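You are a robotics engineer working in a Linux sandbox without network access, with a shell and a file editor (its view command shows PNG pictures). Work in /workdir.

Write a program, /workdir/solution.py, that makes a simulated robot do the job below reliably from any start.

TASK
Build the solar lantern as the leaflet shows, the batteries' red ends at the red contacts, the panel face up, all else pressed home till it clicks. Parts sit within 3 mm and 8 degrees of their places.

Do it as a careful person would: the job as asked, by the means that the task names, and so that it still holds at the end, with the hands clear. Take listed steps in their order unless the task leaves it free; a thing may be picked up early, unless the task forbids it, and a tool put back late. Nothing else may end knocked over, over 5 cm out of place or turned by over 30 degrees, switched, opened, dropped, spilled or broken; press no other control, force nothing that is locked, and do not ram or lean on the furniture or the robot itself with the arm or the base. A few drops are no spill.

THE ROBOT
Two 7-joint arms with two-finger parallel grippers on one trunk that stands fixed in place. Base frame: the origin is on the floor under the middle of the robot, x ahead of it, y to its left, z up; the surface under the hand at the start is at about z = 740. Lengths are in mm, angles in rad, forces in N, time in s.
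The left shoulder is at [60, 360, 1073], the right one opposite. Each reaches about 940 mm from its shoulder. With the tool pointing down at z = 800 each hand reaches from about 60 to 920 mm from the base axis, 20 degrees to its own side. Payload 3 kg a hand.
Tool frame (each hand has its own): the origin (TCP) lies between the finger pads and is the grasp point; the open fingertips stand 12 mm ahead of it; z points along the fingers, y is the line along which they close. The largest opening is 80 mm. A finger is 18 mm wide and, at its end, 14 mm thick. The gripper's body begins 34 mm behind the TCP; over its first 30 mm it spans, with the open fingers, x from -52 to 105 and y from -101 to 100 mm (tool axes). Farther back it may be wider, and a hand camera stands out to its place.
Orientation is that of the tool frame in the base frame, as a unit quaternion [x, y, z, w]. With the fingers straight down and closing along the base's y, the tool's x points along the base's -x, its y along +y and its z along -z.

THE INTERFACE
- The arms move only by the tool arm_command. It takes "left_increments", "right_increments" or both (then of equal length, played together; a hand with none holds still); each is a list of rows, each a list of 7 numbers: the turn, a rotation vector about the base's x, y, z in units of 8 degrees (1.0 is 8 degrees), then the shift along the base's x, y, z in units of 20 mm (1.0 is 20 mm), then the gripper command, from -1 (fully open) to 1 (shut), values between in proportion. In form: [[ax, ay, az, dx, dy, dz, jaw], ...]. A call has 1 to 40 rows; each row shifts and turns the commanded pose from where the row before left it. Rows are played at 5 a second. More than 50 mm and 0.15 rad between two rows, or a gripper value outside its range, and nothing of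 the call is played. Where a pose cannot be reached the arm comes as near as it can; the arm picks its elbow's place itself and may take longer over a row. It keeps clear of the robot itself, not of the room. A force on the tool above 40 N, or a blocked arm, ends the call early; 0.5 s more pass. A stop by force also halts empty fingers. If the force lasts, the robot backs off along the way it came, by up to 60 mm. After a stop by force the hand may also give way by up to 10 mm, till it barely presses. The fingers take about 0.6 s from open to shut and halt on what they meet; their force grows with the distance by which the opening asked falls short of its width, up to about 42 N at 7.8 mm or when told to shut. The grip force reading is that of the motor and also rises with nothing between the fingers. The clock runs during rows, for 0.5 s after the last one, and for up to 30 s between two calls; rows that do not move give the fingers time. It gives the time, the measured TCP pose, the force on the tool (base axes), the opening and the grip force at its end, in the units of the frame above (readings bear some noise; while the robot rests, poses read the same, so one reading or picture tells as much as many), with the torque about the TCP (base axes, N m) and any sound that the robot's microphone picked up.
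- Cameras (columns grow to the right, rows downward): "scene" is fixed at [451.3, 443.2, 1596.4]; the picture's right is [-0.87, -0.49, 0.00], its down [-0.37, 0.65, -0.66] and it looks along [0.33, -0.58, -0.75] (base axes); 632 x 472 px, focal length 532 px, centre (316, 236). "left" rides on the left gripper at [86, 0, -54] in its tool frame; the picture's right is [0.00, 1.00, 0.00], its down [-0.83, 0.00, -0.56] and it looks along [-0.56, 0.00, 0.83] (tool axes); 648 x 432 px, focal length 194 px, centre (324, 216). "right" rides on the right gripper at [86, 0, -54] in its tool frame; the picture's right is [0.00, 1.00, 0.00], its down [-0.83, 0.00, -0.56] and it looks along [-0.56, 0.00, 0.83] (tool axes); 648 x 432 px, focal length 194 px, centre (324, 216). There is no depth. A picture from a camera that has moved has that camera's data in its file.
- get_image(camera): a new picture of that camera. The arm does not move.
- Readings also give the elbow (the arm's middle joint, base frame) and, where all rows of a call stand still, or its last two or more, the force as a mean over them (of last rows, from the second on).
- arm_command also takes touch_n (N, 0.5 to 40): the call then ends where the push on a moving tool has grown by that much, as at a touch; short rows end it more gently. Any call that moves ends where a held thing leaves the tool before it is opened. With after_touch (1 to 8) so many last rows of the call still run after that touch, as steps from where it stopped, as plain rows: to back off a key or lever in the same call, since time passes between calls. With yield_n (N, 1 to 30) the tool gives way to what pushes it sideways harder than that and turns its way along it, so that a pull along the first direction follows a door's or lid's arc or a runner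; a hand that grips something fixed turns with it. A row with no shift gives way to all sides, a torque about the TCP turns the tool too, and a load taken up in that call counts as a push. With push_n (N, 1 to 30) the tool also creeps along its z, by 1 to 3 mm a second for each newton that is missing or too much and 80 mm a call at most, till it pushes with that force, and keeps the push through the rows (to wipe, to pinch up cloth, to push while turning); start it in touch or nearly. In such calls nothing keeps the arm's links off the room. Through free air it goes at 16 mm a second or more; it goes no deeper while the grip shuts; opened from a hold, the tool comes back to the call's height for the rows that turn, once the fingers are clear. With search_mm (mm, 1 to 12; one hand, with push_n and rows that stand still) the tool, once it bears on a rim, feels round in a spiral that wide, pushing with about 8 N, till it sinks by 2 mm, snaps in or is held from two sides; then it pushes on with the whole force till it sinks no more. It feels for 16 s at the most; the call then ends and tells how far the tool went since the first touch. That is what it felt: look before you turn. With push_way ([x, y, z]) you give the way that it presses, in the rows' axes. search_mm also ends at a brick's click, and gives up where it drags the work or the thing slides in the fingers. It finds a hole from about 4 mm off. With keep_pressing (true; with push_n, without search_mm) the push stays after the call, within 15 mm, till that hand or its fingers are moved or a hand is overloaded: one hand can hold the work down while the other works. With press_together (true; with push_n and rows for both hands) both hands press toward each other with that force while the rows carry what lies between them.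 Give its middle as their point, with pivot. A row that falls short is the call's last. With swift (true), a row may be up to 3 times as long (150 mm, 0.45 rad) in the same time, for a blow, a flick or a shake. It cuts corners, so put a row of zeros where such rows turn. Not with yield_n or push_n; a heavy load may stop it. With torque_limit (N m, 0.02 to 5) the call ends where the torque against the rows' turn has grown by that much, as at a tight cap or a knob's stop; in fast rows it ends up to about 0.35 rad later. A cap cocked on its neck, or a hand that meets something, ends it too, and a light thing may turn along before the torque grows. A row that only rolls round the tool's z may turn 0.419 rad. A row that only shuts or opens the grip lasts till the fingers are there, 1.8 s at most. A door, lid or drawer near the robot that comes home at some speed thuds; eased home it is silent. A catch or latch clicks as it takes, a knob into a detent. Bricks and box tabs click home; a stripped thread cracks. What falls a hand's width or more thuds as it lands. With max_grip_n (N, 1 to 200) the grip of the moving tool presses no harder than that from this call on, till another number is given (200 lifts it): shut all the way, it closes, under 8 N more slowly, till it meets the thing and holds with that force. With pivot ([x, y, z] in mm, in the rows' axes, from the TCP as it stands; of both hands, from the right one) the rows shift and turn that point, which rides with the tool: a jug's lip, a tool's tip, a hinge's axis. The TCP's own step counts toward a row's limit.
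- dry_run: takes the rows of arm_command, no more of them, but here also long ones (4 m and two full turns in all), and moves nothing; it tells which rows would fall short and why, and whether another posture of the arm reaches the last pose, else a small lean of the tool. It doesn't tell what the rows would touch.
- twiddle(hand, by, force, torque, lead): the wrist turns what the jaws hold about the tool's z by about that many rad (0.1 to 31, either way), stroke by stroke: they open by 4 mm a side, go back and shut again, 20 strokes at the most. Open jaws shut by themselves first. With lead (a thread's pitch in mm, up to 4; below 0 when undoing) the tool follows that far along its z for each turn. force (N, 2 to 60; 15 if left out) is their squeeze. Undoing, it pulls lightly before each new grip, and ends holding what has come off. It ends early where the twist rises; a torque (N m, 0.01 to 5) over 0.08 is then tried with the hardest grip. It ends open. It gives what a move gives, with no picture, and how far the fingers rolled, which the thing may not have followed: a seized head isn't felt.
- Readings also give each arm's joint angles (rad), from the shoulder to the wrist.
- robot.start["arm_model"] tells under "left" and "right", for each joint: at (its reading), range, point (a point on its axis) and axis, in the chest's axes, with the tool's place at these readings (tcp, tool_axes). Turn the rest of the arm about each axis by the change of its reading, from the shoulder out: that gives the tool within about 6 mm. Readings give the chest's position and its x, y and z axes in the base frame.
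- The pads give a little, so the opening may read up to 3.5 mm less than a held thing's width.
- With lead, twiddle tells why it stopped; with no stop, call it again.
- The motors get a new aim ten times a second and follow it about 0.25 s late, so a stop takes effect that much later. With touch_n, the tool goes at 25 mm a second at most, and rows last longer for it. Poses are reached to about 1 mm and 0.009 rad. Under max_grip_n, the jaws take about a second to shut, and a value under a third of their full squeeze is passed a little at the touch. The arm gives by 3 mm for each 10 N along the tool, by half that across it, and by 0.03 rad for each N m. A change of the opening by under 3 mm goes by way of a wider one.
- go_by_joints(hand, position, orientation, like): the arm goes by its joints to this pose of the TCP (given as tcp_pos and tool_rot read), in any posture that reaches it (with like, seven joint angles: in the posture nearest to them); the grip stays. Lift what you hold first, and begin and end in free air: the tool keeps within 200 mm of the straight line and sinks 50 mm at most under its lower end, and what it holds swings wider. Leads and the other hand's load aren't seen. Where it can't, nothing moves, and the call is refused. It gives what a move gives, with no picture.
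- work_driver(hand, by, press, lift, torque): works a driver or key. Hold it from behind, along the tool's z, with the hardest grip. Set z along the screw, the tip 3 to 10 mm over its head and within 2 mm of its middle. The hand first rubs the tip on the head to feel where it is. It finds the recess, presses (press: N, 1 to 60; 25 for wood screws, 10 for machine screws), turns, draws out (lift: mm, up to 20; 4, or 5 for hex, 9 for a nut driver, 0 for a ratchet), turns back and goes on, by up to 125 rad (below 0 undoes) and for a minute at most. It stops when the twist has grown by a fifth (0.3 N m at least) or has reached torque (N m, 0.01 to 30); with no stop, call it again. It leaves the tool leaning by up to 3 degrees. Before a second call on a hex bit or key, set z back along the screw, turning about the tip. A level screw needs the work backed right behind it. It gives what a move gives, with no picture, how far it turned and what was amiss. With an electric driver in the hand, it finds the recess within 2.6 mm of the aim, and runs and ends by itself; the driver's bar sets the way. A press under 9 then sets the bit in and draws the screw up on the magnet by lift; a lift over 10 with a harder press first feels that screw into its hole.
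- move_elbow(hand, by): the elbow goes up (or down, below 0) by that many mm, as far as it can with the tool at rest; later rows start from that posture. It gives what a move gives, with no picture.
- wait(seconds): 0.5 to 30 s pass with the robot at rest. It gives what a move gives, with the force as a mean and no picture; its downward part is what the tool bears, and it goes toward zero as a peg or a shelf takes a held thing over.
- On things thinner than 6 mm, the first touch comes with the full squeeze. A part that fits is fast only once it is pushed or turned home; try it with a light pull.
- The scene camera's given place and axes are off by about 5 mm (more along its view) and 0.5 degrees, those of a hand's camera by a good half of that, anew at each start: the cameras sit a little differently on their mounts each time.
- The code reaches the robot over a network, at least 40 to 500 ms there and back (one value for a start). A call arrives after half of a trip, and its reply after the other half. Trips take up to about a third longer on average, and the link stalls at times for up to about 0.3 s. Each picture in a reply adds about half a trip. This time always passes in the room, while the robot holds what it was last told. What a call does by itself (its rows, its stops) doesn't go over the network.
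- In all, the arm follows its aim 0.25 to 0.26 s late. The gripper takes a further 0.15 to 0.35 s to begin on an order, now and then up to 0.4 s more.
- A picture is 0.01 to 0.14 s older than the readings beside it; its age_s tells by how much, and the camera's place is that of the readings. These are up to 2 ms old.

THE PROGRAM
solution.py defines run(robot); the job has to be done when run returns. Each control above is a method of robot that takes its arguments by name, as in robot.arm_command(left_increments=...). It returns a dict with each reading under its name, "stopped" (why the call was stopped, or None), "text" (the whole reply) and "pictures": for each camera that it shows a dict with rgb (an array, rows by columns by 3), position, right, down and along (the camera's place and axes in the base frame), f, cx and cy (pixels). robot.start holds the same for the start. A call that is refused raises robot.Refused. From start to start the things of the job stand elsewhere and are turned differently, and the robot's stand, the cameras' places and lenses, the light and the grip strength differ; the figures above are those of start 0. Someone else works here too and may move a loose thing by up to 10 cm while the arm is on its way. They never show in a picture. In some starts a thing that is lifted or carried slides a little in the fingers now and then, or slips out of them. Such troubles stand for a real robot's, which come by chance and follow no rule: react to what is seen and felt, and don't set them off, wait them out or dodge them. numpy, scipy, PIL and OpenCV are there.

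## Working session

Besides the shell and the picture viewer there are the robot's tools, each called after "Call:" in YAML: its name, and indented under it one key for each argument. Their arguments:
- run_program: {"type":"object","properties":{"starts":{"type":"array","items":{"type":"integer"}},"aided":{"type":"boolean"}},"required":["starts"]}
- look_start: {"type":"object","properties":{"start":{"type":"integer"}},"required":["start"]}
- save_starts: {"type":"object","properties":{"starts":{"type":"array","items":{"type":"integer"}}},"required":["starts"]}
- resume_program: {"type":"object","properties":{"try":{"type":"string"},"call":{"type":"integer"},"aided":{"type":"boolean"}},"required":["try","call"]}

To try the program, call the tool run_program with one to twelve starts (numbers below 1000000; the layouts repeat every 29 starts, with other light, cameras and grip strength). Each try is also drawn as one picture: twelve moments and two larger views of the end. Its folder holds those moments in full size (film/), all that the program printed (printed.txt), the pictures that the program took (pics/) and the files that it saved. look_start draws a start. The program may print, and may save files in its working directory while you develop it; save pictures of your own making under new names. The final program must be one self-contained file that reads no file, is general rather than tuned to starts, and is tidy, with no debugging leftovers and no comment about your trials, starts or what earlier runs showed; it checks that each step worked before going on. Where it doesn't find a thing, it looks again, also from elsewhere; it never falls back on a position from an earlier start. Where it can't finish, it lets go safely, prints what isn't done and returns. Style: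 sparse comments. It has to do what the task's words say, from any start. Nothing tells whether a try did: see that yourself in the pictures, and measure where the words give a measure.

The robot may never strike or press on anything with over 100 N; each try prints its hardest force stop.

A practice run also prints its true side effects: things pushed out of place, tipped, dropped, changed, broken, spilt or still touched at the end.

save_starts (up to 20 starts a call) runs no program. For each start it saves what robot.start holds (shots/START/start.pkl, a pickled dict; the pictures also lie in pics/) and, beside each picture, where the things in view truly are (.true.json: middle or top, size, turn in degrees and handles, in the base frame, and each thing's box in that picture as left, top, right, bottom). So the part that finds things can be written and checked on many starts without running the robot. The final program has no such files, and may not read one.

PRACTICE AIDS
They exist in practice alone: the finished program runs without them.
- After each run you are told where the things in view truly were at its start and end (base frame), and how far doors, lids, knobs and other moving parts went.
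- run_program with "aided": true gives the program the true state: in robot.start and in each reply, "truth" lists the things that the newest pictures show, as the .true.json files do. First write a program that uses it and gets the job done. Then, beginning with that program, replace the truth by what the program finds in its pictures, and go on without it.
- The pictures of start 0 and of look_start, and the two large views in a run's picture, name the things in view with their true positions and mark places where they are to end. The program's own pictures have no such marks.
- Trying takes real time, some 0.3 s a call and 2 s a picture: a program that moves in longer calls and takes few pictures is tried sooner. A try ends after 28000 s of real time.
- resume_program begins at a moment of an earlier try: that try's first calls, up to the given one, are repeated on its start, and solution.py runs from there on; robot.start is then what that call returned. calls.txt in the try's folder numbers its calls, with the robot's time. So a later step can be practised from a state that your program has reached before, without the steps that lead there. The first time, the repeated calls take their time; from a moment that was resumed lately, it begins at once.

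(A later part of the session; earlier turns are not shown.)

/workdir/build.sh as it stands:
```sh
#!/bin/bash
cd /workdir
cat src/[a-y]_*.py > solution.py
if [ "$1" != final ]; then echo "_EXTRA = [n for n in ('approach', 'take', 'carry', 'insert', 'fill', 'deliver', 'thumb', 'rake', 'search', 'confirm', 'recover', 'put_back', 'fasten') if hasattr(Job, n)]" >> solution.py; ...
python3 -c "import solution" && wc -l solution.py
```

```bash
cd /workdir && export OMP_NUM_THREADS=1 && ./build.sh && cat dev/debug.py dev/x_drop.py && cat dev/mc.py && cat dev/sm.py
```

```text
1838 solution.py


# ======== practice-only wrapper
import pickle, time, traceback
np.set_printoptions(suppress=True, precision=1, linewidth=220)
_NAMES = {'lantern foot': FOOT, 'lantern solar panel': PANEL, 'red-ended battery': BATTERY, 'lamp unit': LAMP, 'opal shade': SHADE, 'corner post': POST, 'lantern roof': ROOF, 'panel frame': FRAME, 'post holder': HOLDER, 'parts rest': REST}
_MID = {FOOT: 16.5, PANEL: 1.5, BATTERY: 7, LAMP: 34, SHADE: 36, POST: 59, ROOF: 13.5, FRAME: 8.5, HOLDER: 12.5, REST: 7.5}
_shots, _dbg = [], {'tag': '', 'truth': None, 'job': None, 't0': time.time()}
def _yaw(T): return np.degrees(np.arctan2(T[1, 0], T[0, 0]))
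def _log(*a): print(f"[{_dbg['job'].link.state['time']:.0f}|{time.time() - _dbg['t0']:.0f}]", *a, flush=True)
def _err(th):
    c = apply(th.T, (0, 0, _MID.get(th.kind, 0))); s = f"{th.kind.name} at {c} yaw {_yaw(th.T):.1f} tilt {np.degrees(np.arccos(min(1, th.T[2, 2]))):.1f}"
    tt = [t for t in _dbg['truth'] or [] if _NAMES.get(t['name']) is th.kind]
    if tt:
        t = min(tt, key=lambda t: np.linalg.norm(c - t['centre'])); per = th.kind.period or 1e-6
        s += f" ERR {c - t['centre']} yaw {(_yaw(th.T) - t['yaw'] + per / 2) % per - per / 2:.1f} truetilt {t['tilt']}"
    return s
def _wrap(cls, name, after=None, tag=True):
    f = getattr(cls, name) if cls else globals()[name]
    def g(*a, **k):
        old = _dbg['tag']
        if tag: _dbg['tag'] = name
        try: r = f(*a, **k)
        except Trouble as e:
            if not getattr(e, 'said', 0): _log('TROUBLE in', name, e); e.said = 1
            raise
        finally: _dbg['tag'] = old
        if after: after(r, *a, **k)
        return r
    setattr(cls, name, g) if cls else globals().__setitem__(name, g)
class _Spy:
    def __init__(s, r): s._r = r; s.n = 0
    def __getattr__(s, k):
        v = getattr(s._r, k)
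        if k in ('start', 'Refused'): return v
        def g(**kw):
            rep = v(**kw); s.n += 1
            if k == 'get_image':
                _dbg['truth'] = rep.get('truth'); _dbg['shot'] = dict(rep['pictures'][kw['camera']])
            if k == 'dry_run' and 'fall short' in rep['text']: _log('dry', rep['text'][:200])
            if k == 'arm_command':
                h = [x for x in HANDS if x + '_increments' in kw][0]; o = {a: b for a, b in kw.items() if 'incr' not in a and a != 'push_way'}
                if o or rep.get('heard') or rep['stopped']:
                    _log(f"   #{s.n} {h[0]} {o} at {rep[h + '_tcp_pos']} F {rep[h + '_wrist_force']} w {rep[h + '_grip_width']} {rep.get('heard') or ''} {(rep['stopped'] or '').replace('the force on the tool changed by as much as was asked', 'touch')[:70 if 'as much as' not in (rep['stopped'] or '') else 38]}")
            return rep
        return g
def _looked(pic, job, arm):
    s = _dbg['shot']; s.update(tag=f"{len(_shots)}_{_dbg['tag']}", cam=arm.hand, truth=_dbg['truth'], fix=arm.camera.fix.copy(), offset=arm.camera.offset.copy(), tint=arm.camera.tint,
        state={k: v for k, v in job.link.state.items() if k not in ('pictures', 'text', 'truth', 'arm_model')}, call=job.link.robot.n,
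        things=[(t.kind.name, t.T.copy(), job.things.index(t.carrier) if t.carrier else None, any(a.held is t for a in job.arms)) for t in job.things])
    s['rgb'] = cv2.imencode('.png', s['rgb'])[1]; _shots.append(s)
_wrap(Job, 'look', _looked, tag=False)
def _surveyed(r, job):
    for a in job.arms: _log('fix', a.hand, a.camera.fix[:3, 3], turn_between(np.eye(4), a.camera.fix) * 10, a.camera.offset)
    for t in job.things:
        if not t.carrier: _log('  ', _err(t))
_wrap(Job, 'survey', _surveyed)
_wrap(Job, 'choose', lambda r, job, *a: _log('NOPLAN') if r is None else _log(f"PLAN {r.part.kind.name} {r.arm.hand} last={r.seat is not None} cost {r.cost:.1f} lean {tilt(r.part.T @ r.grasp):.0f} then {tilt(r.goal @ r.grasp):.0f} tilted {tilt(r.goal @ DOWN):.0f} to {r.goal[:3, 3]} call {job.link.robot.n}"))
_wrap(Job, 'locate', lambda r, job, th, *a: th.carrier or _log(f"  pic {len(_shots) - 1} sure {_dbg.get('sure', 0):.2f}", _err(th)), tag=False)
_wrap(None, 'settle', lambda r, *a, **k: _dbg.__setitem__('sure', r), tag=False)
_wrap(None, 'hunt', lambda r, th, *a, **k: _dbg['tag'] != 'survey' and _log(f'  hunt {r:.2f}', _err(th)), tag=False)
_wrap(None, 'tumbled', lambda r, th, place, *a, **k: _log(f'  tumbled {r:.2f} pic {len(_shots) - 1} from {place}', _err(th)), tag=False)
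_wrap(Job, 'retrieve', lambda r, job, th, *a: _log('  RETRIEVED', _err(th)))
_wrap(Job, 'rake', lambda r, job, th: _log('  RAKED', r))
_wrap(Arm, 'unfold', lambda r, arm, T: _log('  UNFOLD', arm.hand, arm.state[arm.hand + '_joint angles']), tag=False)
_wrap(None, 'in_fingers', lambda r, *a, **k: _dbg.__setitem__('held', r), tag=False)
_wrap(Job, 'measure', lambda r, job, plan, *a, **k: (arm := plan.arm, _log(f"  pic {len(_shots) - 1} foot {_dbg.get('sure', 0):.2f}", _err(job.foot)[5:]), _log(f"     held {_dbg['held']:.2f} w {arm.width} slid {(inv(arm.grasp) @ _dbg['grasp'])[:3, 3]} {turn_between(np.eye(4), inv(arm.grasp) @ _dbg['grasp'])}", _err(arm.held))), tag=False)
_wrap(Job, 'take', lambda r, job, plan: _dbg.__setitem__('grasp', plan.arm.grasp), tag=False)
_wrap(Job, 'watch', lambda r, job, plan: _log('  watch', [(h.T[:3, 3], round(heading(h.T)), round(tilt(h.T))) for h in r[1:]], 'worker', round(heading(plan.arm.T))), tag=False)
_wrap(None, 'sureness', lambda r, *a, **k: _dbg.__setitem__('ness', r), tag=False)
_wrap(Job, 'confirm', lambda r, job, plan, arms: _log(f"  CONFIRM {r} clicked False sure {_dbg['ness']:.2f} misfit {plan.part.misfit(job.target(plan)):.1f}", _err(plan.part)), tag=False)
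_wrap(Job, 'fill', lambda r, job: _log(f'FILLED {job.foot.load[-1].kind.name} snaps {job.link.snaps} pops {job.link.pops}'), tag=False)
_th = Job.thumb
def _th2(job, part, force): _log('THUMB', part.kind.name, force); _th(job, part, force)
Job.thumb = _th2
for _n in _EXTRA: _wrap(Job, _n)
_run, _init = run, Job.__init__
def _init2(job, robot): _dbg['job'] = job; _init(job, robot)
Job.__init__ = _init2
def run(robot):
    try: _run(_Spy(robot))
    except Exception: traceback.print_exc(file=__import__('sys').stdout)
    finally:
        pickle.dump(_shots, open('shots.pkl', 'wb')); _log('END pictures', len(_shots), 'calls', _dbg['job'].link.robot.n); print(' ' * 3000 + '.')


import random as _rnd
_drop = {'left': None, 'rng': None}
_tk = Job.take
def _tk2(job, plan):
    _tk(job, plan)
    if _drop['left'] is None:
        _drop['rng'] = g = _rnd.Random(int(job.foot.T[0, 3]) // 4 + _SEED); _drop['left'] = list(_WHAT)
    if plan.seat is not None and plan.part.kind in _drop['left']:
        _drop['left'].remove(plan.part.kind); arm = plan.arm; goal = job.target(plan)
        way = passage(arm, raised(goal, hover(goal, job.others(plan.part))) @ arm.grasp, job.others(plan.part) + job.partner(arm).solids().grown(10))
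        poses = arm.route(way, 42); k = _drop['rng'].randint(0, len(poses) * 4 // 5)
        if k > 2: arm.play(poses[:k - 2])
        arm.opening = plan.part.kind.width + 10
        arm.play(poses[max(k - 2, 0):k + 3]); _log('DEVDROP', plan.part.kind.name, k, len(poses), arm.T[:3, 3]); arm.jaws(0)
        arm.check_grip()
Job.take = _tk2
"""offline: can the planner get a fallen part home? usage: mc.py kind n [seed]"""
exec(open('/workdir/dev/lib.py').read())
import copy
RUNS=['028_start1','028_start2','028_start7','028_start13','028_start14','028_start15','027_start11','027_start12']
def states(kind):
    out=[]
    for run in RUNS:
        for s in shots(run):
            if 'carry' in s['tag'] and any(h and n==kind.name for n,T,c,h in s['things']): out.append(s)
    return out
def attitude(kind,rng):
    if kind is POST: return ON_SIDE
    if kind is BATTERY: return np.eye(4)
    opts={LAMP:[0,120,90],SHADE:[0,90,180]}.get(kind,[0,0,180])
    return pose(turn=(0,rng.choice(opts),0))
import os; exec(os.environ.get("X",""))
kind=globals()[sys.argv[1]]; rng=np.random.default_rng(int(sys.argv[3]) if len(sys.argv)>3 else 0); SS=states(kind); wins=0; stuck=[]
for n in range(int(sys.argv[2])):
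    s=SS[rng.integers(len(SS))]; p=rebuild(s); job=mkjob(p); part=p.held
    if kind is POST:
        job.steps=sorted([st for st in job.steps if st[0] is POST],key=lambda st:-(job.foot.T@st[1])[0,3])
        for t in [t for t in job.loose() if t.kind is POST and t is not part]: job.book(t,job.steps[0],job.foot.T@job.steps[0][1])
    src={POST:HOLDER,BATTERY:REST,PANEL:REST}.get(kind); src=[t for t in p.things if t.kind is src][0].T[:3,3] if src else np.array({LAMP:(810,50,0),SHADE:(820,170,0),ROOF:(660,-260,0),FRAME:(680,-390,0)}[kind])
    others=job.others(part)
    while 1:
        T=spin(rng.uniform(0,360))@attitude(kind,rng); k=rng.uniform(0,1); c=k*src+(1-k)*job.foot.T[:3,3]+rng.normal(0,55,3)
        T=shifted(T,c-part.solids(T).T[:,:3,3].mean(0)); T=raised(T,TABLE-part.solids(T).lowest()); part.T=T
        if part.solids().gap(others)>0 and 560<c[0]<915: break
    if kind in (POST,BATTERY) and rng.random()<.5:
        d=np.cross(UP,T[:3,2 if kind is POST else 0])*rng.choice([-1,1])
        for _ in range(int(rng.uniform(0,120))):
            if part.solids(shifted(part.T,d)).gap(others)<0 or not 560<part.middle()[0]<915: break
            part.T=shifted(part.T,d)
    log=f'{n} {(part.middle()-job.foot.T[:3,3])[:2].round()} x{part.middle()[0]:.0f} tilt {tilt(part.T@DOWN):.0f} gap {part.solids().gap(others,99):.0f}:'; t0=time.time(); ok=False
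    for it in range(7):
        pl=job.choose([part],job.steps[0][1])
        if pl and pl.seat is not None: log+=f' DIRECT({tilt(pl.origin@pl.grasp):.0f}>{tilt(pl.goal@pl.grasp):.0f})'; ok=True; break
        if pl:
            th=pl.part; t=tilt(pl.goal@DOWN); log+=f' relay({th.kind.name[:4]},{t:.0f})'; th.T=pl.goal
            if th.kind is not POST and t>5:
                T=spin(heading(pl.goal@DOWN))@(np.eye(4) if t<{SHADE:35,LAMP:55}.get(th.kind,80) else ON_SIDE if th.kind is SHADE else pose(turn=(0,120 if th.kind is LAMP else 180*(t>88),0)))
                T=shifted(T,th.middle()-th.solids(T).T[:,:3,3].mean(0)); th.T=raised(T,TABLE-th.solids(T).lowest())
            continue
        r=next(rakings(job.arms,part,job.others(part)),None)
        if not r:
            log+=f' STUCK pulls {len(pulls(part,job.others(part)))}'; stuck.append((n,job,part)); break
        log+=f' rake{r[2][:2].round()}'; part.T=shifted(part.T,r[2])
    wins+=ok
    print(log,f'{time.time()-t0:.0f}s',flush=True)
print(kind.name,wins,'of',sys.argv[2])

ims=[]
for n,job,part in stuck[:12]:
    im=np.full((400,400,3),230,np.uint8); c=job.foot.T[:2,3]+(60,-50)
    S=job.others(); order=np.argsort(S.T[:,2,3])
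    for i in order:
        q=S[[i]].corners()[:,:2]-c; uv=np.c_[200-q[:,1]*.8,200-q[:,0]*.8].astype(np.int32)
        col={GREEN:(40,140,70),GOLD:(200,150,0),PALE:(170,170,180),DARK:(40,40,40),RED:(200,0,0),BLUE:(0,0,200)}.get(S.colour[i],(250,250,250))
        cv2.fillConvexPoly(im,cv2.convexHull(uv),col)
    q=part.solids().corners()[:,:2]-c; cv2.polylines(im,[cv2.convexHull(np.c_[200-q[:,1]*.8,200-q[:,0]*.8].astype(np.int32))],True,(255,0,255),2)
    for h in HANDS:
        q=SHOULDER[h][:2]-c; cv2.circle(im,(int(200-q[1]*.8),int(200-q[0]*.8)),int(790*.8),(0,150,255),1)
    cv2.putText(im,str(n),(5,20),0,.7,(0,0,0),2); ims.append(im)
while len(ims)%4: ims.append(0*ims[0])
from PIL import Image
if ims: Image.fromarray(np.vstack([np.hstack(ims[i:i+4]) for i in range(0,len(ims),4)])).save(f'/tmp/mc_{sys.argv[1]}.png')
import sys,re,glob
import numpy as np
def nums(s): return [float(x) for x in re.findall(r'-?\d+\.?\d*',s)]
for d in sorted(glob.glob(f'/workdir/runs/{sys.argv[1]}*')):
    out=[]
    for l in open(d+'/printed.txt'):
        l=re.sub(r' +',' ',l.rstrip()); snd=''.join({'snap':'*','pop':'p','thud':'T'}[w] for w in re.findall(r'\b(snap|pop|thud)\b',l))
        if 'NOPLAN' in l or 'RAKED' in l or 'DEVDROP' in l: out.append(' '+' '.join(l.split()[1:3]).replace('DEVDROP','DD'))
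        elif 'PLAN' in l:
            m=re.search(r'\[(\d+)\|.*PLAN (\w+ ?\w*?) (left|right) last=(\w+) cost (\S+) lean (\d+ then \d+ tilted \d+).*call (\d+)',l)
            nm={'solar panel':'PV','panel frame':'FR'}.get(m[2],m[2][:2].upper())
            out.append(f"\n  #{m[7]} {nm} {m[3][0]}{'' if m[4]=='True' else ' RELAY'} {m[6].replace(' then ','>').replace(' tilted 0','').replace(' tilted ',' t')}°" if len(sys.argv)>2 else f" |{nm}{m[3][0]}{'' if m[4]=='True' else 'R'}")
        elif ' held ' in l and ' slid [' in l:
            sl=nums(re.search(r'slid (.*?)\] [a-z]',l)[1]); e=re.search(r'ERR \[(.*?)\]',l); su=float(re.search(r'held (\S+)',l)[1])
            if su<0.58: out.append(f' s{su}')
            if max(abs(sl[0]),abs(sl[2]))>3.5 or abs(sl[4])>4: 
                t=f" slid({sl[0]:.0f},{sl[2]:.0f},{sl[4]:.0f}°)"
                if t not in out[-2:]: out.append(t)
            if e and np.abs(nums(e[1])).max()>2.2: out.append(' E('+','.join(f'{x:.0f}' for x in nums(e[1]))+')')
        elif 'watch []' in l: out.append(' NOWATCH')
        elif 'left the' in l or 'held thing' in l: out.append(' {DROP '+re.search(r'#\d+',l)[0]+snd+'}')
        elif "'touch_n': 4}" in l and 'touch;' not in l and not snd: pass
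        elif 'touch_n' in l: out.append(('t' if out and out[-1][-1] in 't*pP' else ' t')+snd)
        elif 'push_n' in l:
            if "'push_n': 1," not in l or snd: out.append('P'+snd)
        elif re.search(r' #\d+ ',l) and (snd or 'stopped' in l): out.append(' {'+re.search(r'#\d+',l)[0]+snd+(' STOP' if 'stopped' in l else '')+'}')
        elif 'THUMB' in l: out.append(' ['+l.split('THUMB ')[1][:5]+']')
        elif 'CONFIRM' in l:
            m=re.search(r'CONFIRM (\w+) clicked (\w+) sure (\S+) misfit (\S+)',l); out.append(f" C({m[1][0]},{m[3]},{m[4]})")
        elif 'TROUBLE' in l: out.append(' !'+l[l.index('TROUBLE')+11:][:50]+'!')
        elif ' hunt ' in l:
            m=re.search(r'hunt (\S+) (\w+ ?\w?)',l); out.append(f' h({m[2]} {m[1]})')
        elif 'tumbled' in l: out.append(' tu'+re.search(r'tumbled (\S+)',l)[1])
        elif 'RETRIEVED' in l: out.append(' FOUND('+re.sub(r'.*? tilt (\S+)(?: ERR)?',r'\1',l)[:50]+')')
        elif 'UNFOLD' in l: out.append(' U')
        elif 'PULL ' in l: out.append(' PULL '+re.search(r'PULL (\[.*?\])',l)[1]+str(re.findall(r"foot', (\d+)",l)))
        elif 'Error' in l or l.startswith('Not done') or 'Refused' in l: out.append(' '+l[:150])
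        elif 'END' in l: out.append(' END '+l.split(']')[0][1:])
    s=re.sub(r't{3,}',lambda m:f't{len(m[0])}',''.join(out))
    print(d.split('/')[-1],s[:int(__import__("os").environ.get("N",1500))])
```

```bash
cd /workdir && export OMP_NUM_THREADS=1 && (timeout 500 python3 dev/mc.py POST 16 1 > /tmp/mc_post.txt 2>&1; cat /tmp/mc_post.txt); ./build.sh; ls runs | tail -8
```

```text
0 [ 179. -102.] x882 tilt 90 gap 21: rake[ -28. -106.] rake[ -28. -106.] DIRECT(0>90) 4s
1 [  8. -83.] x767 tilt 90 gap 7: STUCK pulls 3 7s
2 [  60. -166.] x768 tilt 90 gap 1: rake[-18. -68.] DIRECT(0>90) 4s
3 [ 91. -97.] x850 tilt 90 gap 1: STUCK pulls 4 4s
4 [ 13. -76.] x773 tilt 90 gap 1: rake[ -28. -106.] relay(roof,0) DIRECT(0>90) 18s
5 [110. -70.] x834 tilt 90 gap 10: rake[ 30. -18.] rake[ -0. -70.] STUCK pulls 0 6s
6 [  69. -101.] x776 tilt 90 gap 8: STUCK pulls 0 7s
7 [117. -65.] x824 tilt 90 gap 12: relay(post,90) DIRECT(0>90) 8s
8 [ 54. -98.] x757 tilt 90 gap 2: STUCK pulls 1 3s
9 [  69. -108.] x842 tilt 90 gap 1: rake[-30. -18.] rake[-30. -18.] relay(roof,0) DIRECT(0>90) 10s
10 [ 160. -272.] x868 tilt 90 gap 24: rake[-49. -49.] relay(post,90) DIRECT(0>90) 9s
11 [ 148. -107.] x851 tilt 90 gap 0: rake[-9. 34.] STUCK pulls 0 5s
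12 [ 103. -134.] x877 tilt 90 gap 20: rake[-34.   9.] relay(post,90) DIRECT(0>90) 17s
13 [  90. -163.] x864 tilt 90 gap 1: STUCK pulls 3 2s
14 [100. -84.] x802 tilt 90 gap 0: rake[25. 25.] relay(post,90) DIRECT(0>90) 13s
15 [-78.  40.] x681 tilt 90 gap 12: rake[-68.  18.] DIRECT(0>90) 17s
post 9 of 16
1838 solution.py
031_start32
032_start26
033_start10
033_start24
033_start3
033_start5
033_start8
033_start9
```

Call:
run_program:
  starts: [24,33,34,35,36,37,38,39]

```text
start 24: the program ran to its end; ended at 603 s after 352 calls; force stops 0; side effects: none; picture: runs/034_start24/film.png
truly, at the start (base frame, mm): lantern foot middle [736.0, -105.0, 756.0], turned -73.0 degrees; lantern solar panel middle [621.0, 34.0, 756.0], turned -76.0 degrees; red-ended battery middle [596.0, 135.0, 753.0], turned 14.0 degrees; red-ended battery middle [607.0, 91.0, 753.0], turned 14.0 degrees; lamp unit middle [823.0, 39.0, 774.0], turned -108.0 degrees; opal shade middle [800.0, 151.0, 776.0], turned -86.0 degrees; corner post middle [811.0, -256.0, 804.0], turned -96.0 degrees; corner post middle [808.0, -295.0, 804.0], turned -96.0 degrees; corner post middle [804.0, -335.0, 804.0], turned -96.0 degrees; corner post middle [800.0, -375.0, 804.0], turned -96.0 degrees; lantern roof middle [630.0, -273.0, 754.0], turned -55.0 degrees; panel frame middle [699.0, -429.0, 748.0], turned -61.0 degrees; parts rest middle [611.0, 77.0, 747.0], turned -76.0 degrees; post holder middle [806.0, -315.0, 752.0], turned -96.0 degrees
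truly, at the end (base frame, mm): lantern foot middle [737.0, -104.0, 756.0], turned -73.0 degrees; lantern solar panel middle [737.0, -104.0, 872.0], turned -73.0 degrees; lamp unit middle [737.0, -104.0, 790.0], turned -164.0 degrees; opal shade middle [737.0, -104.0, 818.0], turned -73.0 degrees; corner post middle [685.0, -76.0, 803.0], turned -74.0 degrees; corner post middle [765.0, -51.0, 803.0], turned -88.0 degrees; corner post middle [709.0, -156.0, 803.0], turned -74.0 degrees; corner post middle [790.0, -132.0, 803.0], turned -73.0 degrees; lantern roof middle [737.0, -104.0, 861.0], turned -74.0 degrees; panel frame middle [737.0, -104.0, 869.0], turned -75.0 degrees
                                                                                                                                                                                                                                                                                                                                                                                                                                                                                                                                                                                                                                                                                                                                                                                                                                                                                                                                                                                                                                                                                                                                                                                                                                                                                                                                                                                                                                                                                                                                                                                                                                                                                                                                                                             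                                                                                                                                                                                                                                                                                                                                                                                                                                                                                                                                                                                                                                                                                                                                                                                                                     .

start 33: the program ran to its end; ended at 717 s after 372 calls; force stops 0; side effects: none; picture: runs/034_start33/film.png
truly, at the start (base frame, mm): lantern foot middle [753.0, -47.0, 756.0], turned -93.0 degrees; lantern solar panel middle [628.0, -35.0, 756.0], turned -89.0 degrees; red-ended battery middle [626.0, 69.0, 753.0], turned 1.0 degrees; red-ended battery middle [626.0, 24.0, 753.0], turned 1.0 degrees; lamp unit middle [893.0, 60.0, 774.0], turned -58.0 degrees; opal shade middle [900.0, 178.0, 776.0], turned -57.0 degrees; corner post middle [830.0, -261.0, 804.0], turned -88.0 degrees; corner post middle [832.0, -301.0, 804.0], turned -88.0 degrees; corner post middle [833.0, -341.0, 804.0], turned -88.0 degrees; corner post middle [834.0, -381.0, 804.0], turned -88.0 degrees; lantern roof middle [698.0, -250.0, 754.0], turned -87.0 degrees; panel frame middle [748.0, -419.0, 748.0], turned -120.0 degrees; parts rest middle [627.0, 9.0, 747.0], turned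 -89.0 degrees; post holder middle [832.0, -321.0, 752.0], turned -88.0 degrees
truly, at the end (base frame, mm): lantern foot middle [753.0, -46.0, 756.0], turned -93.0 degrees; lantern solar panel middle [753.0, -47.0, 872.0], turned -94.0 degrees; lamp unit middle [753.0, -46.0, 790.0], turned -94.0 degrees; opal shade middle [753.0, -46.0, 818.0], turned -94.0 degrees; corner post middle [793.0, -91.0, 803.0], turned -63.0 degrees; corner post middle [713.0, -2.0, 803.0], turned -63.0 degrees; corner post middle [709.0, -86.0, 803.0], turned -63.0 degrees; corner post middle [797.0, -7.0, 803.0], turned -94.0 degrees; lantern roof middle [753.0, -46.0, 861.0], turned -94.0 degrees; panel frame middle [753.0, -46.0, 869.0], turned -94.0 degrees
                                                                                                                                                                                                                                                                                                                                                                                                                                                                                                                                                                                                                                                                                                                                                                                                                                                                                                                                                                                                                                                                                                                                                                                                                                                                                                                                                                                                                                                                                                                                                                                                                                                                                                        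                                                                                                                                                                                                                                                                                                                                                                                                                                                                                                                                                                                                                                                                                                                                                                                                                                                                                          .

start 34: the program ran to its end; ended at 629 s after 374 calls; force stops 0; side effects: none; picture: runs/034_start34/film.png
truly, at the start (base frame, mm): lantern foot middle [781.0, -102.0, 756.0], turned -100.0 degrees; lantern solar panel middle [686.0, 107.0, 756.0], turned -51.0 degrees; red-ended battery middle [621.0, 188.0, 753.0], turned 39.0 degrees; red-ended battery middle [649.0, 153.0, 753.0], turned 39.0 degrees; lamp unit middle [865.0, 30.0, 774.0], turned -70.0 degrees; opal shade middle [900.0, 202.0, 776.0], turned -75.0 degrees; corner post middle [845.0, -295.0, 804.0], turned -103.0 degrees; corner post middle [835.0, -334.0, 804.0], turned -103.0 degrees; corner post middle [826.0, -373.0, 804.0], turned -103.0 degrees; corner post middle [817.0, -412.0, 804.0], turned -103.0 degrees; lantern roof middle [667.0, -260.0, 754.0], turned -73.0 degrees; panel frame middle [590.0, -378.0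, 748.0], turned -98.0 degrees; parts rest middle [659.0, 141.0, 747.0], turned -51.0 degrees
truly, at the end (base frame, mm): lantern foot middle [782.0, -103.0, 756.0], turned -100.0 degrees; lantern solar panel middle [782.0, -103.0, 872.0], turned -100.0 degrees; lamp unit middle [782.0, -103.0, 790.0], turned -100.0 degrees; opal shade middle [782.0, -103.0, 818.0], turned -100.0 degrees; corner post middle [733.0, -137.0, 803.0], turned -84.0 degrees; corner post middle [748.0, -54.0, 803.0], turned -130.0 degrees; corner post middle [816.0, -151.0, 803.0], turned -130.0 degrees; corner post middle [830.0, -69.0, 803.0], turned -100.0 degrees; lantern roof middle [782.0, -103.0, 861.0], turned -100.0 degrees; panel frame middle [782.0, -103.0, 869.0], turned -100.0 degrees; parts rest middle [658.0, 142.0, 747.0], turned -51.0 degrees
                                                                                                                                                                                                                                                                                                                                                                                                                                                                                                                                                                                                                                                                                                                                                                                                                                                                                                                                                                                                                                                                                                                                                                                                                                                                                                                                                                                                                                                                                                                                                                                                        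                                                                                                                                                                                                                                                                                                                                                                                                                                                                                                                                                                                                                                                                                                                                                                                                                                                                                                                                                                                          .

start 35: the program ran to its end; ended at 700 s after 412 calls; force stops 0; side effects: none; picture: runs/034_start35/film.png
truly, at the start (base frame, mm): lantern foot middle [787.0, -71.0, 756.0], turned -91.0 degrees; lantern solar panel middle [623.0, 55.0, 756.0], turned -102.0 degrees; red-ended battery middle [645.0, 156.0, 753.0], turned -12.0 degrees; red-ended battery middle [635.0, 112.0, 753.0], turned -12.0 degrees; lamp unit middle [750.0, 73.0, 774.0], turned -83.0 degrees; opal shade middle [798.0, 176.0, 776.0], turned -96.0 degrees; corner post middle [848.0, -291.0, 804.0], turned -105.0 degrees; corner post middle [838.0, -329.0, 804.0], turned -105.0 degrees; corner post middle [828.0, -368.0, 804.0], turned -105.0 degrees; corner post middle [818.0, -407.0, 804.0], turned -105.0 degrees; lantern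 roof middle [645.0, -140.0, 754.0], turned -80.0 degrees; panel frame middle [737.0, -386.0, 748.0], turned -103.0 degrees; parts rest middle [632.0, 98.0, 747.0], turned -102.0 degrees; post holder middle [833.0, -349.0, 752.0], turned -105.0 degrees; leaflet middle [1006.0, 24.0, 873.0], turned -106.0 degrees
truly, at the end (base frame, mm): lantern foot middle [788.0, -70.0, 756.0], turned -91.0 degrees; lantern solar panel middle [788.0, -70.0, 872.0], turned -91.0 degrees; lamp unit middle [788.0, -70.0, 790.0], turned -90.0 degrees; opal shade middle [788.0, -70.0, 818.0], turned -91.0 degrees; corner post middle [745.0, -112.0, 803.0], turned -91.0 degrees; corner post middle [746.0, -28.0, 803.0], turned -121.0 degrees; corner post middle [829.0, -113.0, 803.0], turned -121.0 degrees; corner post middle [830.0, -29.0, 803.0], turned -106.0 degrees; lantern roof middle [788.0, -70.0, 861.0], turned -91.0 degrees; panel frame middle [788.0, -70.0, 869.0], turned -91.0 degrees
                                                                                                                                                                                                                                                                                                                                                                                                                                                                                                                                                                                                                                                                                                                                                                                                                                                                                                                                                                                                                                                                                                                                                                                                                                                                                                                                                                                                                                                       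                                                                                                                                                                                                                                                                                                                                                                                                                                                                                                                                                                                                                                                                                                                                                                                                                                                                                                                                                                                                                                                                                                                                           .

start 36: the program ran to its end; ended at 721 s after 389 calls; force stops 0; side effects: none; picture: runs/034_start36/film.png
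truly, at the start (base frame, mm): lantern foot middle [773.0, -116.0, 756.0], turned -92.0 degrees; lantern solar panel middle [690.0, 116.0, 756.0], turned -85.0 degrees; red-ended battery middle [681.0, 220.0, 753.0], turned 5.0 degrees; red-ended battery middle [685.0, 175.0, 753.0], turned 5.0 degrees; lamp unit middle [810.0, 71.0, 774.0], turned -115.0 degrees; opal shade middle [810.0, 172.0, 776.0], turned -119.0 degrees; corner post middle [830.0, -288.0, 804.0], turned -91.0 degrees; corner post middle [829.0, -328.0, 804.0], turned -91.0 degrees; corner post middle [828.0, -367.0, 804.0], turned -91.0 degrees; corner post middle [827.0, -407.0, 804.0], turned -91.0 degrees; lantern roof middle [723.0, -261.0, 754.0], turned -79.0 degrees; panel frame middle [578.0, -386.0, 748.0], turned -89.0 degrees; brake disc middle [230.0, -930.0, 748.0], turned 180.0 degrees; parts rest middle [686.0, 160.0, 747.0], turned -85.0 degrees; blue parts tray middle [225.0, -985.0, 745.0], turned 180.0 degrees; small solder spool middle [298.0, -1030.0, 760.0], turned 180.0 degrees
truly, at the end (base frame, mm): lantern foot middle [772.0, -115.0, 756.0], turned -91.0 degrees; lantern solar panel middle [773.0, -115.0, 872.0], turned -91.0 degrees; lamp unit middle [772.0, -115.0, 790.0], turned 179.0 degrees; opal shade middle [772.0, -115.0, 818.0], turned -91.0 degrees; corner post middle [729.0, -156.0, 803.0], turned -76.0 degrees; corner post middle [731.0, -72.0, 803.0], turned -76.0 degrees; corner post middle [813.0, -158.0, 803.0], turned -121.0 degrees; corner post middle [815.0, -74.0, 803.0], turned -91.0 degrees; lantern roof middle [772.0, -115.0, 861.0], turned -91.0 degrees; panel frame middle [772.0, -115.0, 869.0], turned -91.0 degrees
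                                                                                                                                                                                                                                                                                                                                                                                                                                                                                                                                                                                                                                                                                                                                                                                                                                                                                                                                                                                                                                                                                                                                                                                                                                                                                                                                                                                                                                                                                                                                                                                                                                                                                                                                                                                                                                                                                                                                                                                                                                                                                                                                                                                                                                                                                                                                                                                                                                                                                                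                                                                                                  .

start 37: the program ran to its end; ended at 569 s after 361 calls; force stops 0; side effects: none; picture: runs/034_start37/film.png
truly, at the start (base frame, mm): lantern foot middle [719.0, -120.0, 756.0], turned -94.0 degrees; lantern solar panel middle [620.0, 110.0, 756.0], turned -110.0 degrees; red-ended battery middle [656.0, 208.0, 753.0], turned -20.0 degrees; red-ended battery middle [641.0, 165.0, 753.0], turned -20.0 degrees; lamp unit middle [781.0, 50.0, 774.0], turned -82.0 degrees; opal shade middle [801.0, 193.0, 776.0], turned -95.0 degrees; corner post middle [832.0, -286.0, 804.0], turned -65.0 degrees; corner post middle [848.0, -322.0, 804.0], turned -65.0 degrees; corner post middle [865.0, -359.0, 804.0], turned -65.0 degrees; corner post middle [882.0, -395.0, 804.0], turned -65.0 degrees; lantern roof middle [720.0, -294.0, 754.0], turned -95.0 degrees; panel frame middle [593.0, -331.0, 748.0], turned -67.0 degrees; parts rest middle [635.0, 151.0, 747.0], turned -110.0 degrees; post holder middle [857.0, -341.0, 752.0], turned -65.0 degrees
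truly, at the end (base frame, mm): lantern foot middle [717.0, -119.0, 756.0], turned -93.0 degrees; lantern solar panel middle [718.0, -119.0, 872.0], turned -93.0 degrees; lamp unit middle [717.0, -119.0, 790.0], turned -93.0 degrees; opal shade middle [717.0, -119.0, 818.0], turned -93.0 degrees; corner post middle [762.0, -80.0, 803.0], turned -48.0 degrees; corner post middle [757.0, -163.0, 803.0], turned -63.0 degrees; corner post middle [678.0, -75.0, 803.0], turned -79.0 degrees; corner post middle [673.0, -158.0, 803.0], turned -49.0 degrees; lantern roof middle [717.0, -119.0, 861.0], turned -93.0 degrees; panel frame middle [717.0, -119.0, 869.0], turned -93.0 degrees; parts rest middle [635.0, 151.0, 747.0], turned -110.0 degrees
                                                                                                                                                                                                                                                                                                                                                                                                                                                                                                                                                                                                                                                                                                                                                                                                                                                                                                                                                                                                                                                                                                                                                                                                                                                                                                                                                                                                                                                                                                                                                                                                                                                                                                              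                                                                                                                                                                                                                                                                                                                                                                                                                                                                                                                                                                                                                                                                                                                                                                                                                                                                                    .

start 38: the program ran to its end; ended at 636 s after 392 calls; force stops 0; side effects: none; picture: runs/034_start38/film.png
truly, at the start (base frame, mm): lantern foot middle [705.0, -74.0, 756.0], turned -106.0 degrees; lantern solar panel middle [647.0, 105.0, 756.0], turned -76.0 degrees; red-ended battery middle [621.0, 206.0, 753.0], turned 14.0 degrees; red-ended battery middle [633.0, 162.0, 753.0], turned 14.0 degrees; lamp unit middle [844.0, -30.0, 774.0], turned -109.0 degrees; opal shade middle [754.0, 193.0, 776.0], turned -105.0 degrees; corner post middle [803.0, -299.0, 804.0], turned -71.0 degrees; corner post middle [816.0, -337.0, 804.0], turned -71.0 degrees; corner post middle [829.0, -375.0, 804.0], turned -71.0 degrees; corner post middle [842.0, -413.0, 804.0], turned -71.0 degrees; lantern roof middle [673.0, -259.0, 754.0], turned -98.0 degrees; panel frame middle [715.0, -397.0, 748.0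], turned -89.0 degrees; parts rest middle [636.0, 148.0, 747.0], turned -76.0 degrees
truly, at the end (base frame, mm): lantern foot middle [703.0, -76.0, 756.0], turned -105.0 degrees; lantern solar panel middle [703.0, -76.0, 872.0], turned -106.0 degrees; lamp unit middle [703.0, -76.0, 790.0], turned -105.0 degrees; opal shade middle [703.0, -76.0, 818.0], turned -105.0 degrees; corner post middle [755.0, -46.0, 803.0], turned -45.0 degrees; corner post middle [732.0, -127.0, 803.0], turned -61.0 degrees; corner post middle [674.0, -24.0, 803.0], turned -46.0 degrees; corner post middle [651.0, -105.0, 803.0], turned -45.0 degrees; lantern roof middle [703.0, -76.0, 861.0], turned -106.0 degrees; panel frame middle [703.0, -76.0, 869.0], turned -106.0 degrees; parts rest middle [636.0, 148.0, 747.0], turned -76.0 degrees
                                                                                                                                                                                                                                                                                                                                                                                                                                                                                                                                                                                                                                                                                                                                                                                                                                                                                                                                                                                                                                                                                                                                                                                                                                                                                                                                                                                                                                                                                                                                                                                                                        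                                                                                                                                                                                                                                                                                                                                                                                                                                                                                                                                                                                                                                                                                                                                                                                                                                                                                                                                                                          .

start 39: the program ran to its end; ended at 596 s after 366 calls; force stops 0; side effects: none; picture: runs/034_start39/film.png
truly, at the start (base frame, mm): lantern foot middle [739.0, -69.0, 756.0], turned -94.0 degrees; lantern solar panel middle [679.0, 89.0, 756.0], turned -83.0 degrees; red-ended battery middle [667.0, 192.0, 753.0], turned 7.0 degrees; red-ended battery middle [672.0, 148.0, 753.0], turned 7.0 degrees; lamp unit middle [863.0, 83.0, 774.0], turned -87.0 degrees; opal shade middle [813.0, 224.0, 776.0], turned -75.0 degrees; corner post middle [788.0, -249.0, 804.0], turned -94.0 degrees; corner post middle [785.0, -289.0, 804.0], turned -94.0 degrees; corner post middle [782.0, -329.0, 804.0], turned -94.0 degrees; corner post middle [779.0, -369.0, 804.0], turned -94.0 degrees; lantern roof middle [606.0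, -183.0, 754.0], turned -84.0 degrees; panel frame middle [598.0, -358.0, 748.0], turned -93.0 degrees; parts rest middle [674.0, 133.0, 747.0], turned -83.0 degrees; post holder middle [783.0, -309.0, 752.0], turned -94.0 degrees
truly, at the end (base frame, mm): lantern foot middle [736.0, -69.0, 756.0], turned -95.0 degrees; lantern solar panel middle [736.0, -69.0, 872.0], turned -96.0 degrees; lamp unit middle [736.0, -69.0, 790.0], turned -95.0 degrees; opal shade middle [736.0, -69.0, 818.0], turned -95.0 degrees; corner post middle [774.0, -114.0, 803.0], turned -95.0 degrees; corner post middle [691.0, -107.0, 803.0], turned -80.0 degrees; corner post middle [698.0, -23.0, 803.0], turned -65.0 degrees; corner post middle [781.0, -30.0, 803.0], turned -80.0 degrees; lantern roof middle [736.0, -69.0, 861.0], turned -96.0 degrees; panel frame middle [736.0, -69.0, 869.0], turned -96.0 degrees
                                                                                                                                                                                                                                                                                                                                                                                                                                                                                                                                                                                                                                                                                                                                                                                                                                                                                                                                                                                                                                                                                                                                                                                                                                                                                                                                                                                                                                                                                                                                            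                                                                                                                                                                                                                                                                                                                                                                                                                                                                                                                                                                                                                                                                                                                                                                                                                                                                                                                                                                                                                                                      .
```

```bash
cd /workdir && N=1500 python3 dev/sm.py 034; cp solution.py /tmp/sol_034.py; cp -r src /tmp/src_034
```

```text
034_start24  |BAr tP* U |BAr tP* U |LAl t*P |SHl t C(T,0.85,2.2) [shade] t4* |POr slid(-0,11,0°) slid(-0,11,1°) t*P |POr t*P |POr t*P |POr tP* |ROr t C(T,0.90,1.8) [roof ] tt* |PVr s0.5 t C(T,0.47,3.1) |FRr t3 C(T,0.89,2.0) [panel] t* END 603|843
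034_start33  |BAr tP* U |BAr tP* U |LAl h(post h 0.39) tPP* |SHl t C(T,0.67,1.6) [shade] t3* |POr t*P |POr t*P |POr tP* |POr tP* |ROr t C(T,0.88,2.6) [roof ] t6* |PVr t C(T,0.49,2.3) |FRr t C(T,0.83,2.3) [panel] t3* END 716|908
034_start34  h(shade a 0.28) h(shade a 0.27) h(shade a 0.25) h(shade a 0.27) h(shade a 0.93) |BAr tP* |BAr tP* |LAl t*P |SHl t C(T,0.83,2.4) [shade] t5* U |POr t*P |POr t*P |POr t*P |POr tP* |ROr t C(T,0.87,2.3) [roof ] t4* |PVr t C(T,0.47,2.7) |FRr t C(T,0.90,1.8) [panel] t* END 629|833
034_start35  |BAr tP* |BAr tP* |LAr tP* |SHl t C(T,0.83,2.1) [shade] tt* U |POr t*P |POr t*P |POr slid(2,10,-1°) tP* |POr tP* |ROr t C(T,0.90,1.5) [roof ] t10* |PVr t C(T,0.56,2.1) |FRr tt {#351pp} C(T,0.92,1.9) [panel] t** [lamp ] t10 [panel] t10 [roof ] t10 [shade] t* END 700|936
034_start36  U |BAlR t |BAr tP* U |BAr tP* U |LAl tP* |SHl t C(T,0.87,2.5) [shade] t4* |POr tP* |POr t*P |POr t*P |POr tP* |ROr t C(T,0.89,1.7) [roof ] t4* |PVr t C(T,0.57,3.3) |FRr tpt C(T,0.97,1.9) [panel] t* [lamp ] t* END 721|958
034_start37  |BAr tP* |BAl tP* |LAl tP* |SHl h(shade a 0.89) |SHl t C(T,0.82,2.0) [shade] t3* |POr t*P |POr t*P |POr t*P |POr tP* |ROr t C(T,0.92,1.7) [roof ] t4* |PVr t C(T,0.39,3.0) |FRr t C(T,0.95,1.7) [panel] tt* END 569|787
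034_start38  |BAr tP* |BAl tP* U U |LAr t*P |SHl t C(T,0.73,2.0) [shade] t3* |POr t*P |POr t*P |POr tP* |POr tP* |ROr h(roof a 0.96) |ROr h(roof a 0.99) |ROr t C(T,0.94,1.6) [roof ] t4* |PVr t3 C(T,0.58,3.6) |FRr tp C(T,0.88,1.7) [panel] tt* [lamp ] t* END 636|881
034_start39  |BAr tP* U |BAl tPP* |LAl tP* |SHl h(shade a 0.89) |SHl |SHl t C(T,0.85,2.2) [shade] t3* U |POr tP* |POr t*P |POr t*P |POr t*P |ROr t C(T,0.86,2.0) [roof ] t6* |PVl s0.56 t C(T,0.55,1.8) |FRr t C(T,0.88,1.8) [panel] tt* END 596|831
```

View /workdir/runs/034_start33/film.png

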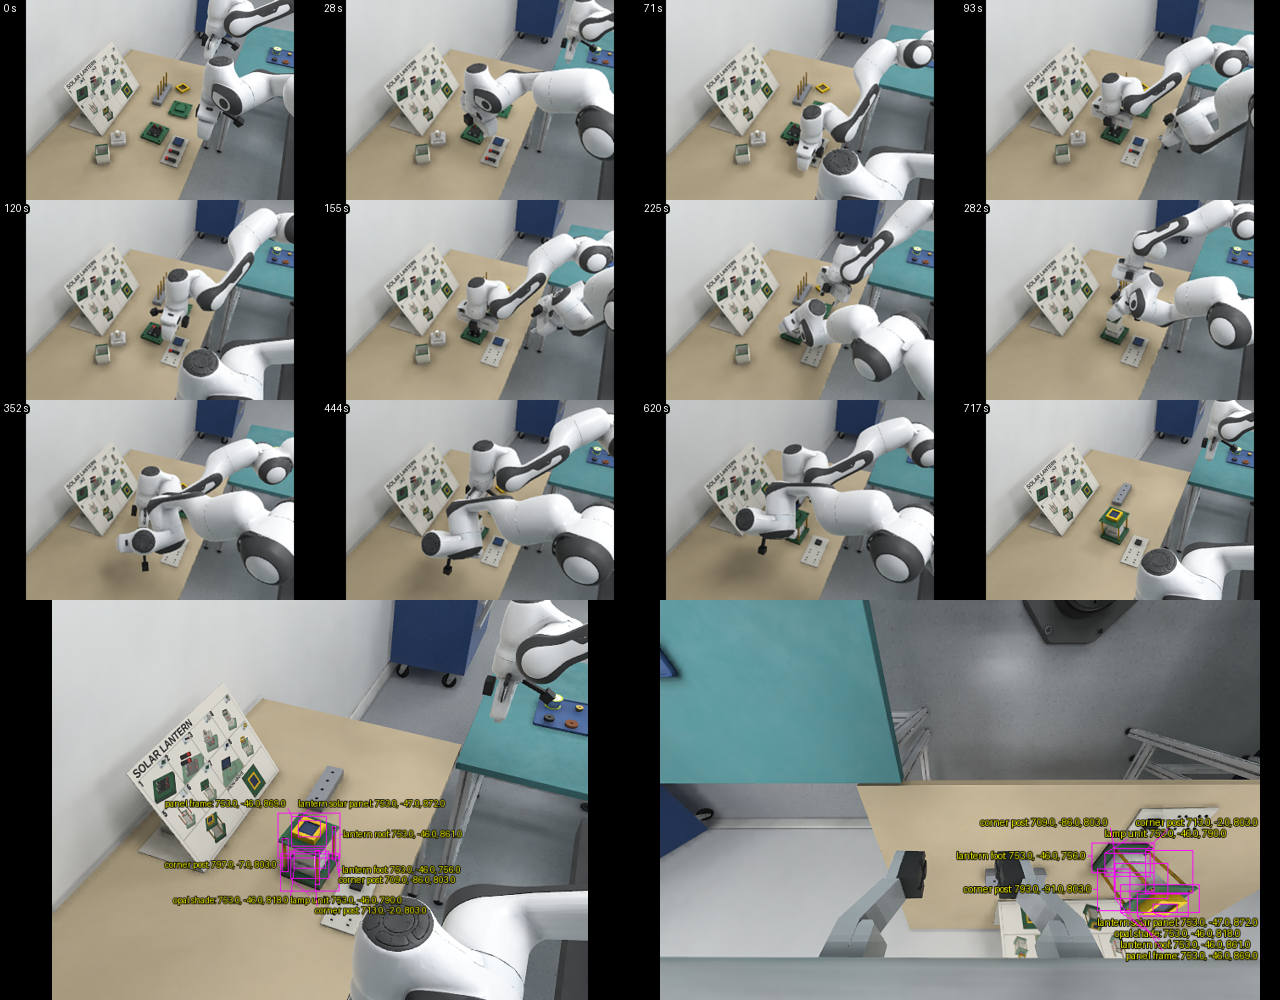

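```bash
cd /workdir && (cat dev/x_drop.py; echo "_SEED, _WHAT = 2, [LAMP, POST, PANEL]") > /tmp/x.py; ./build.sh /tmp/x.py
```

```text
1857 solution.py
```

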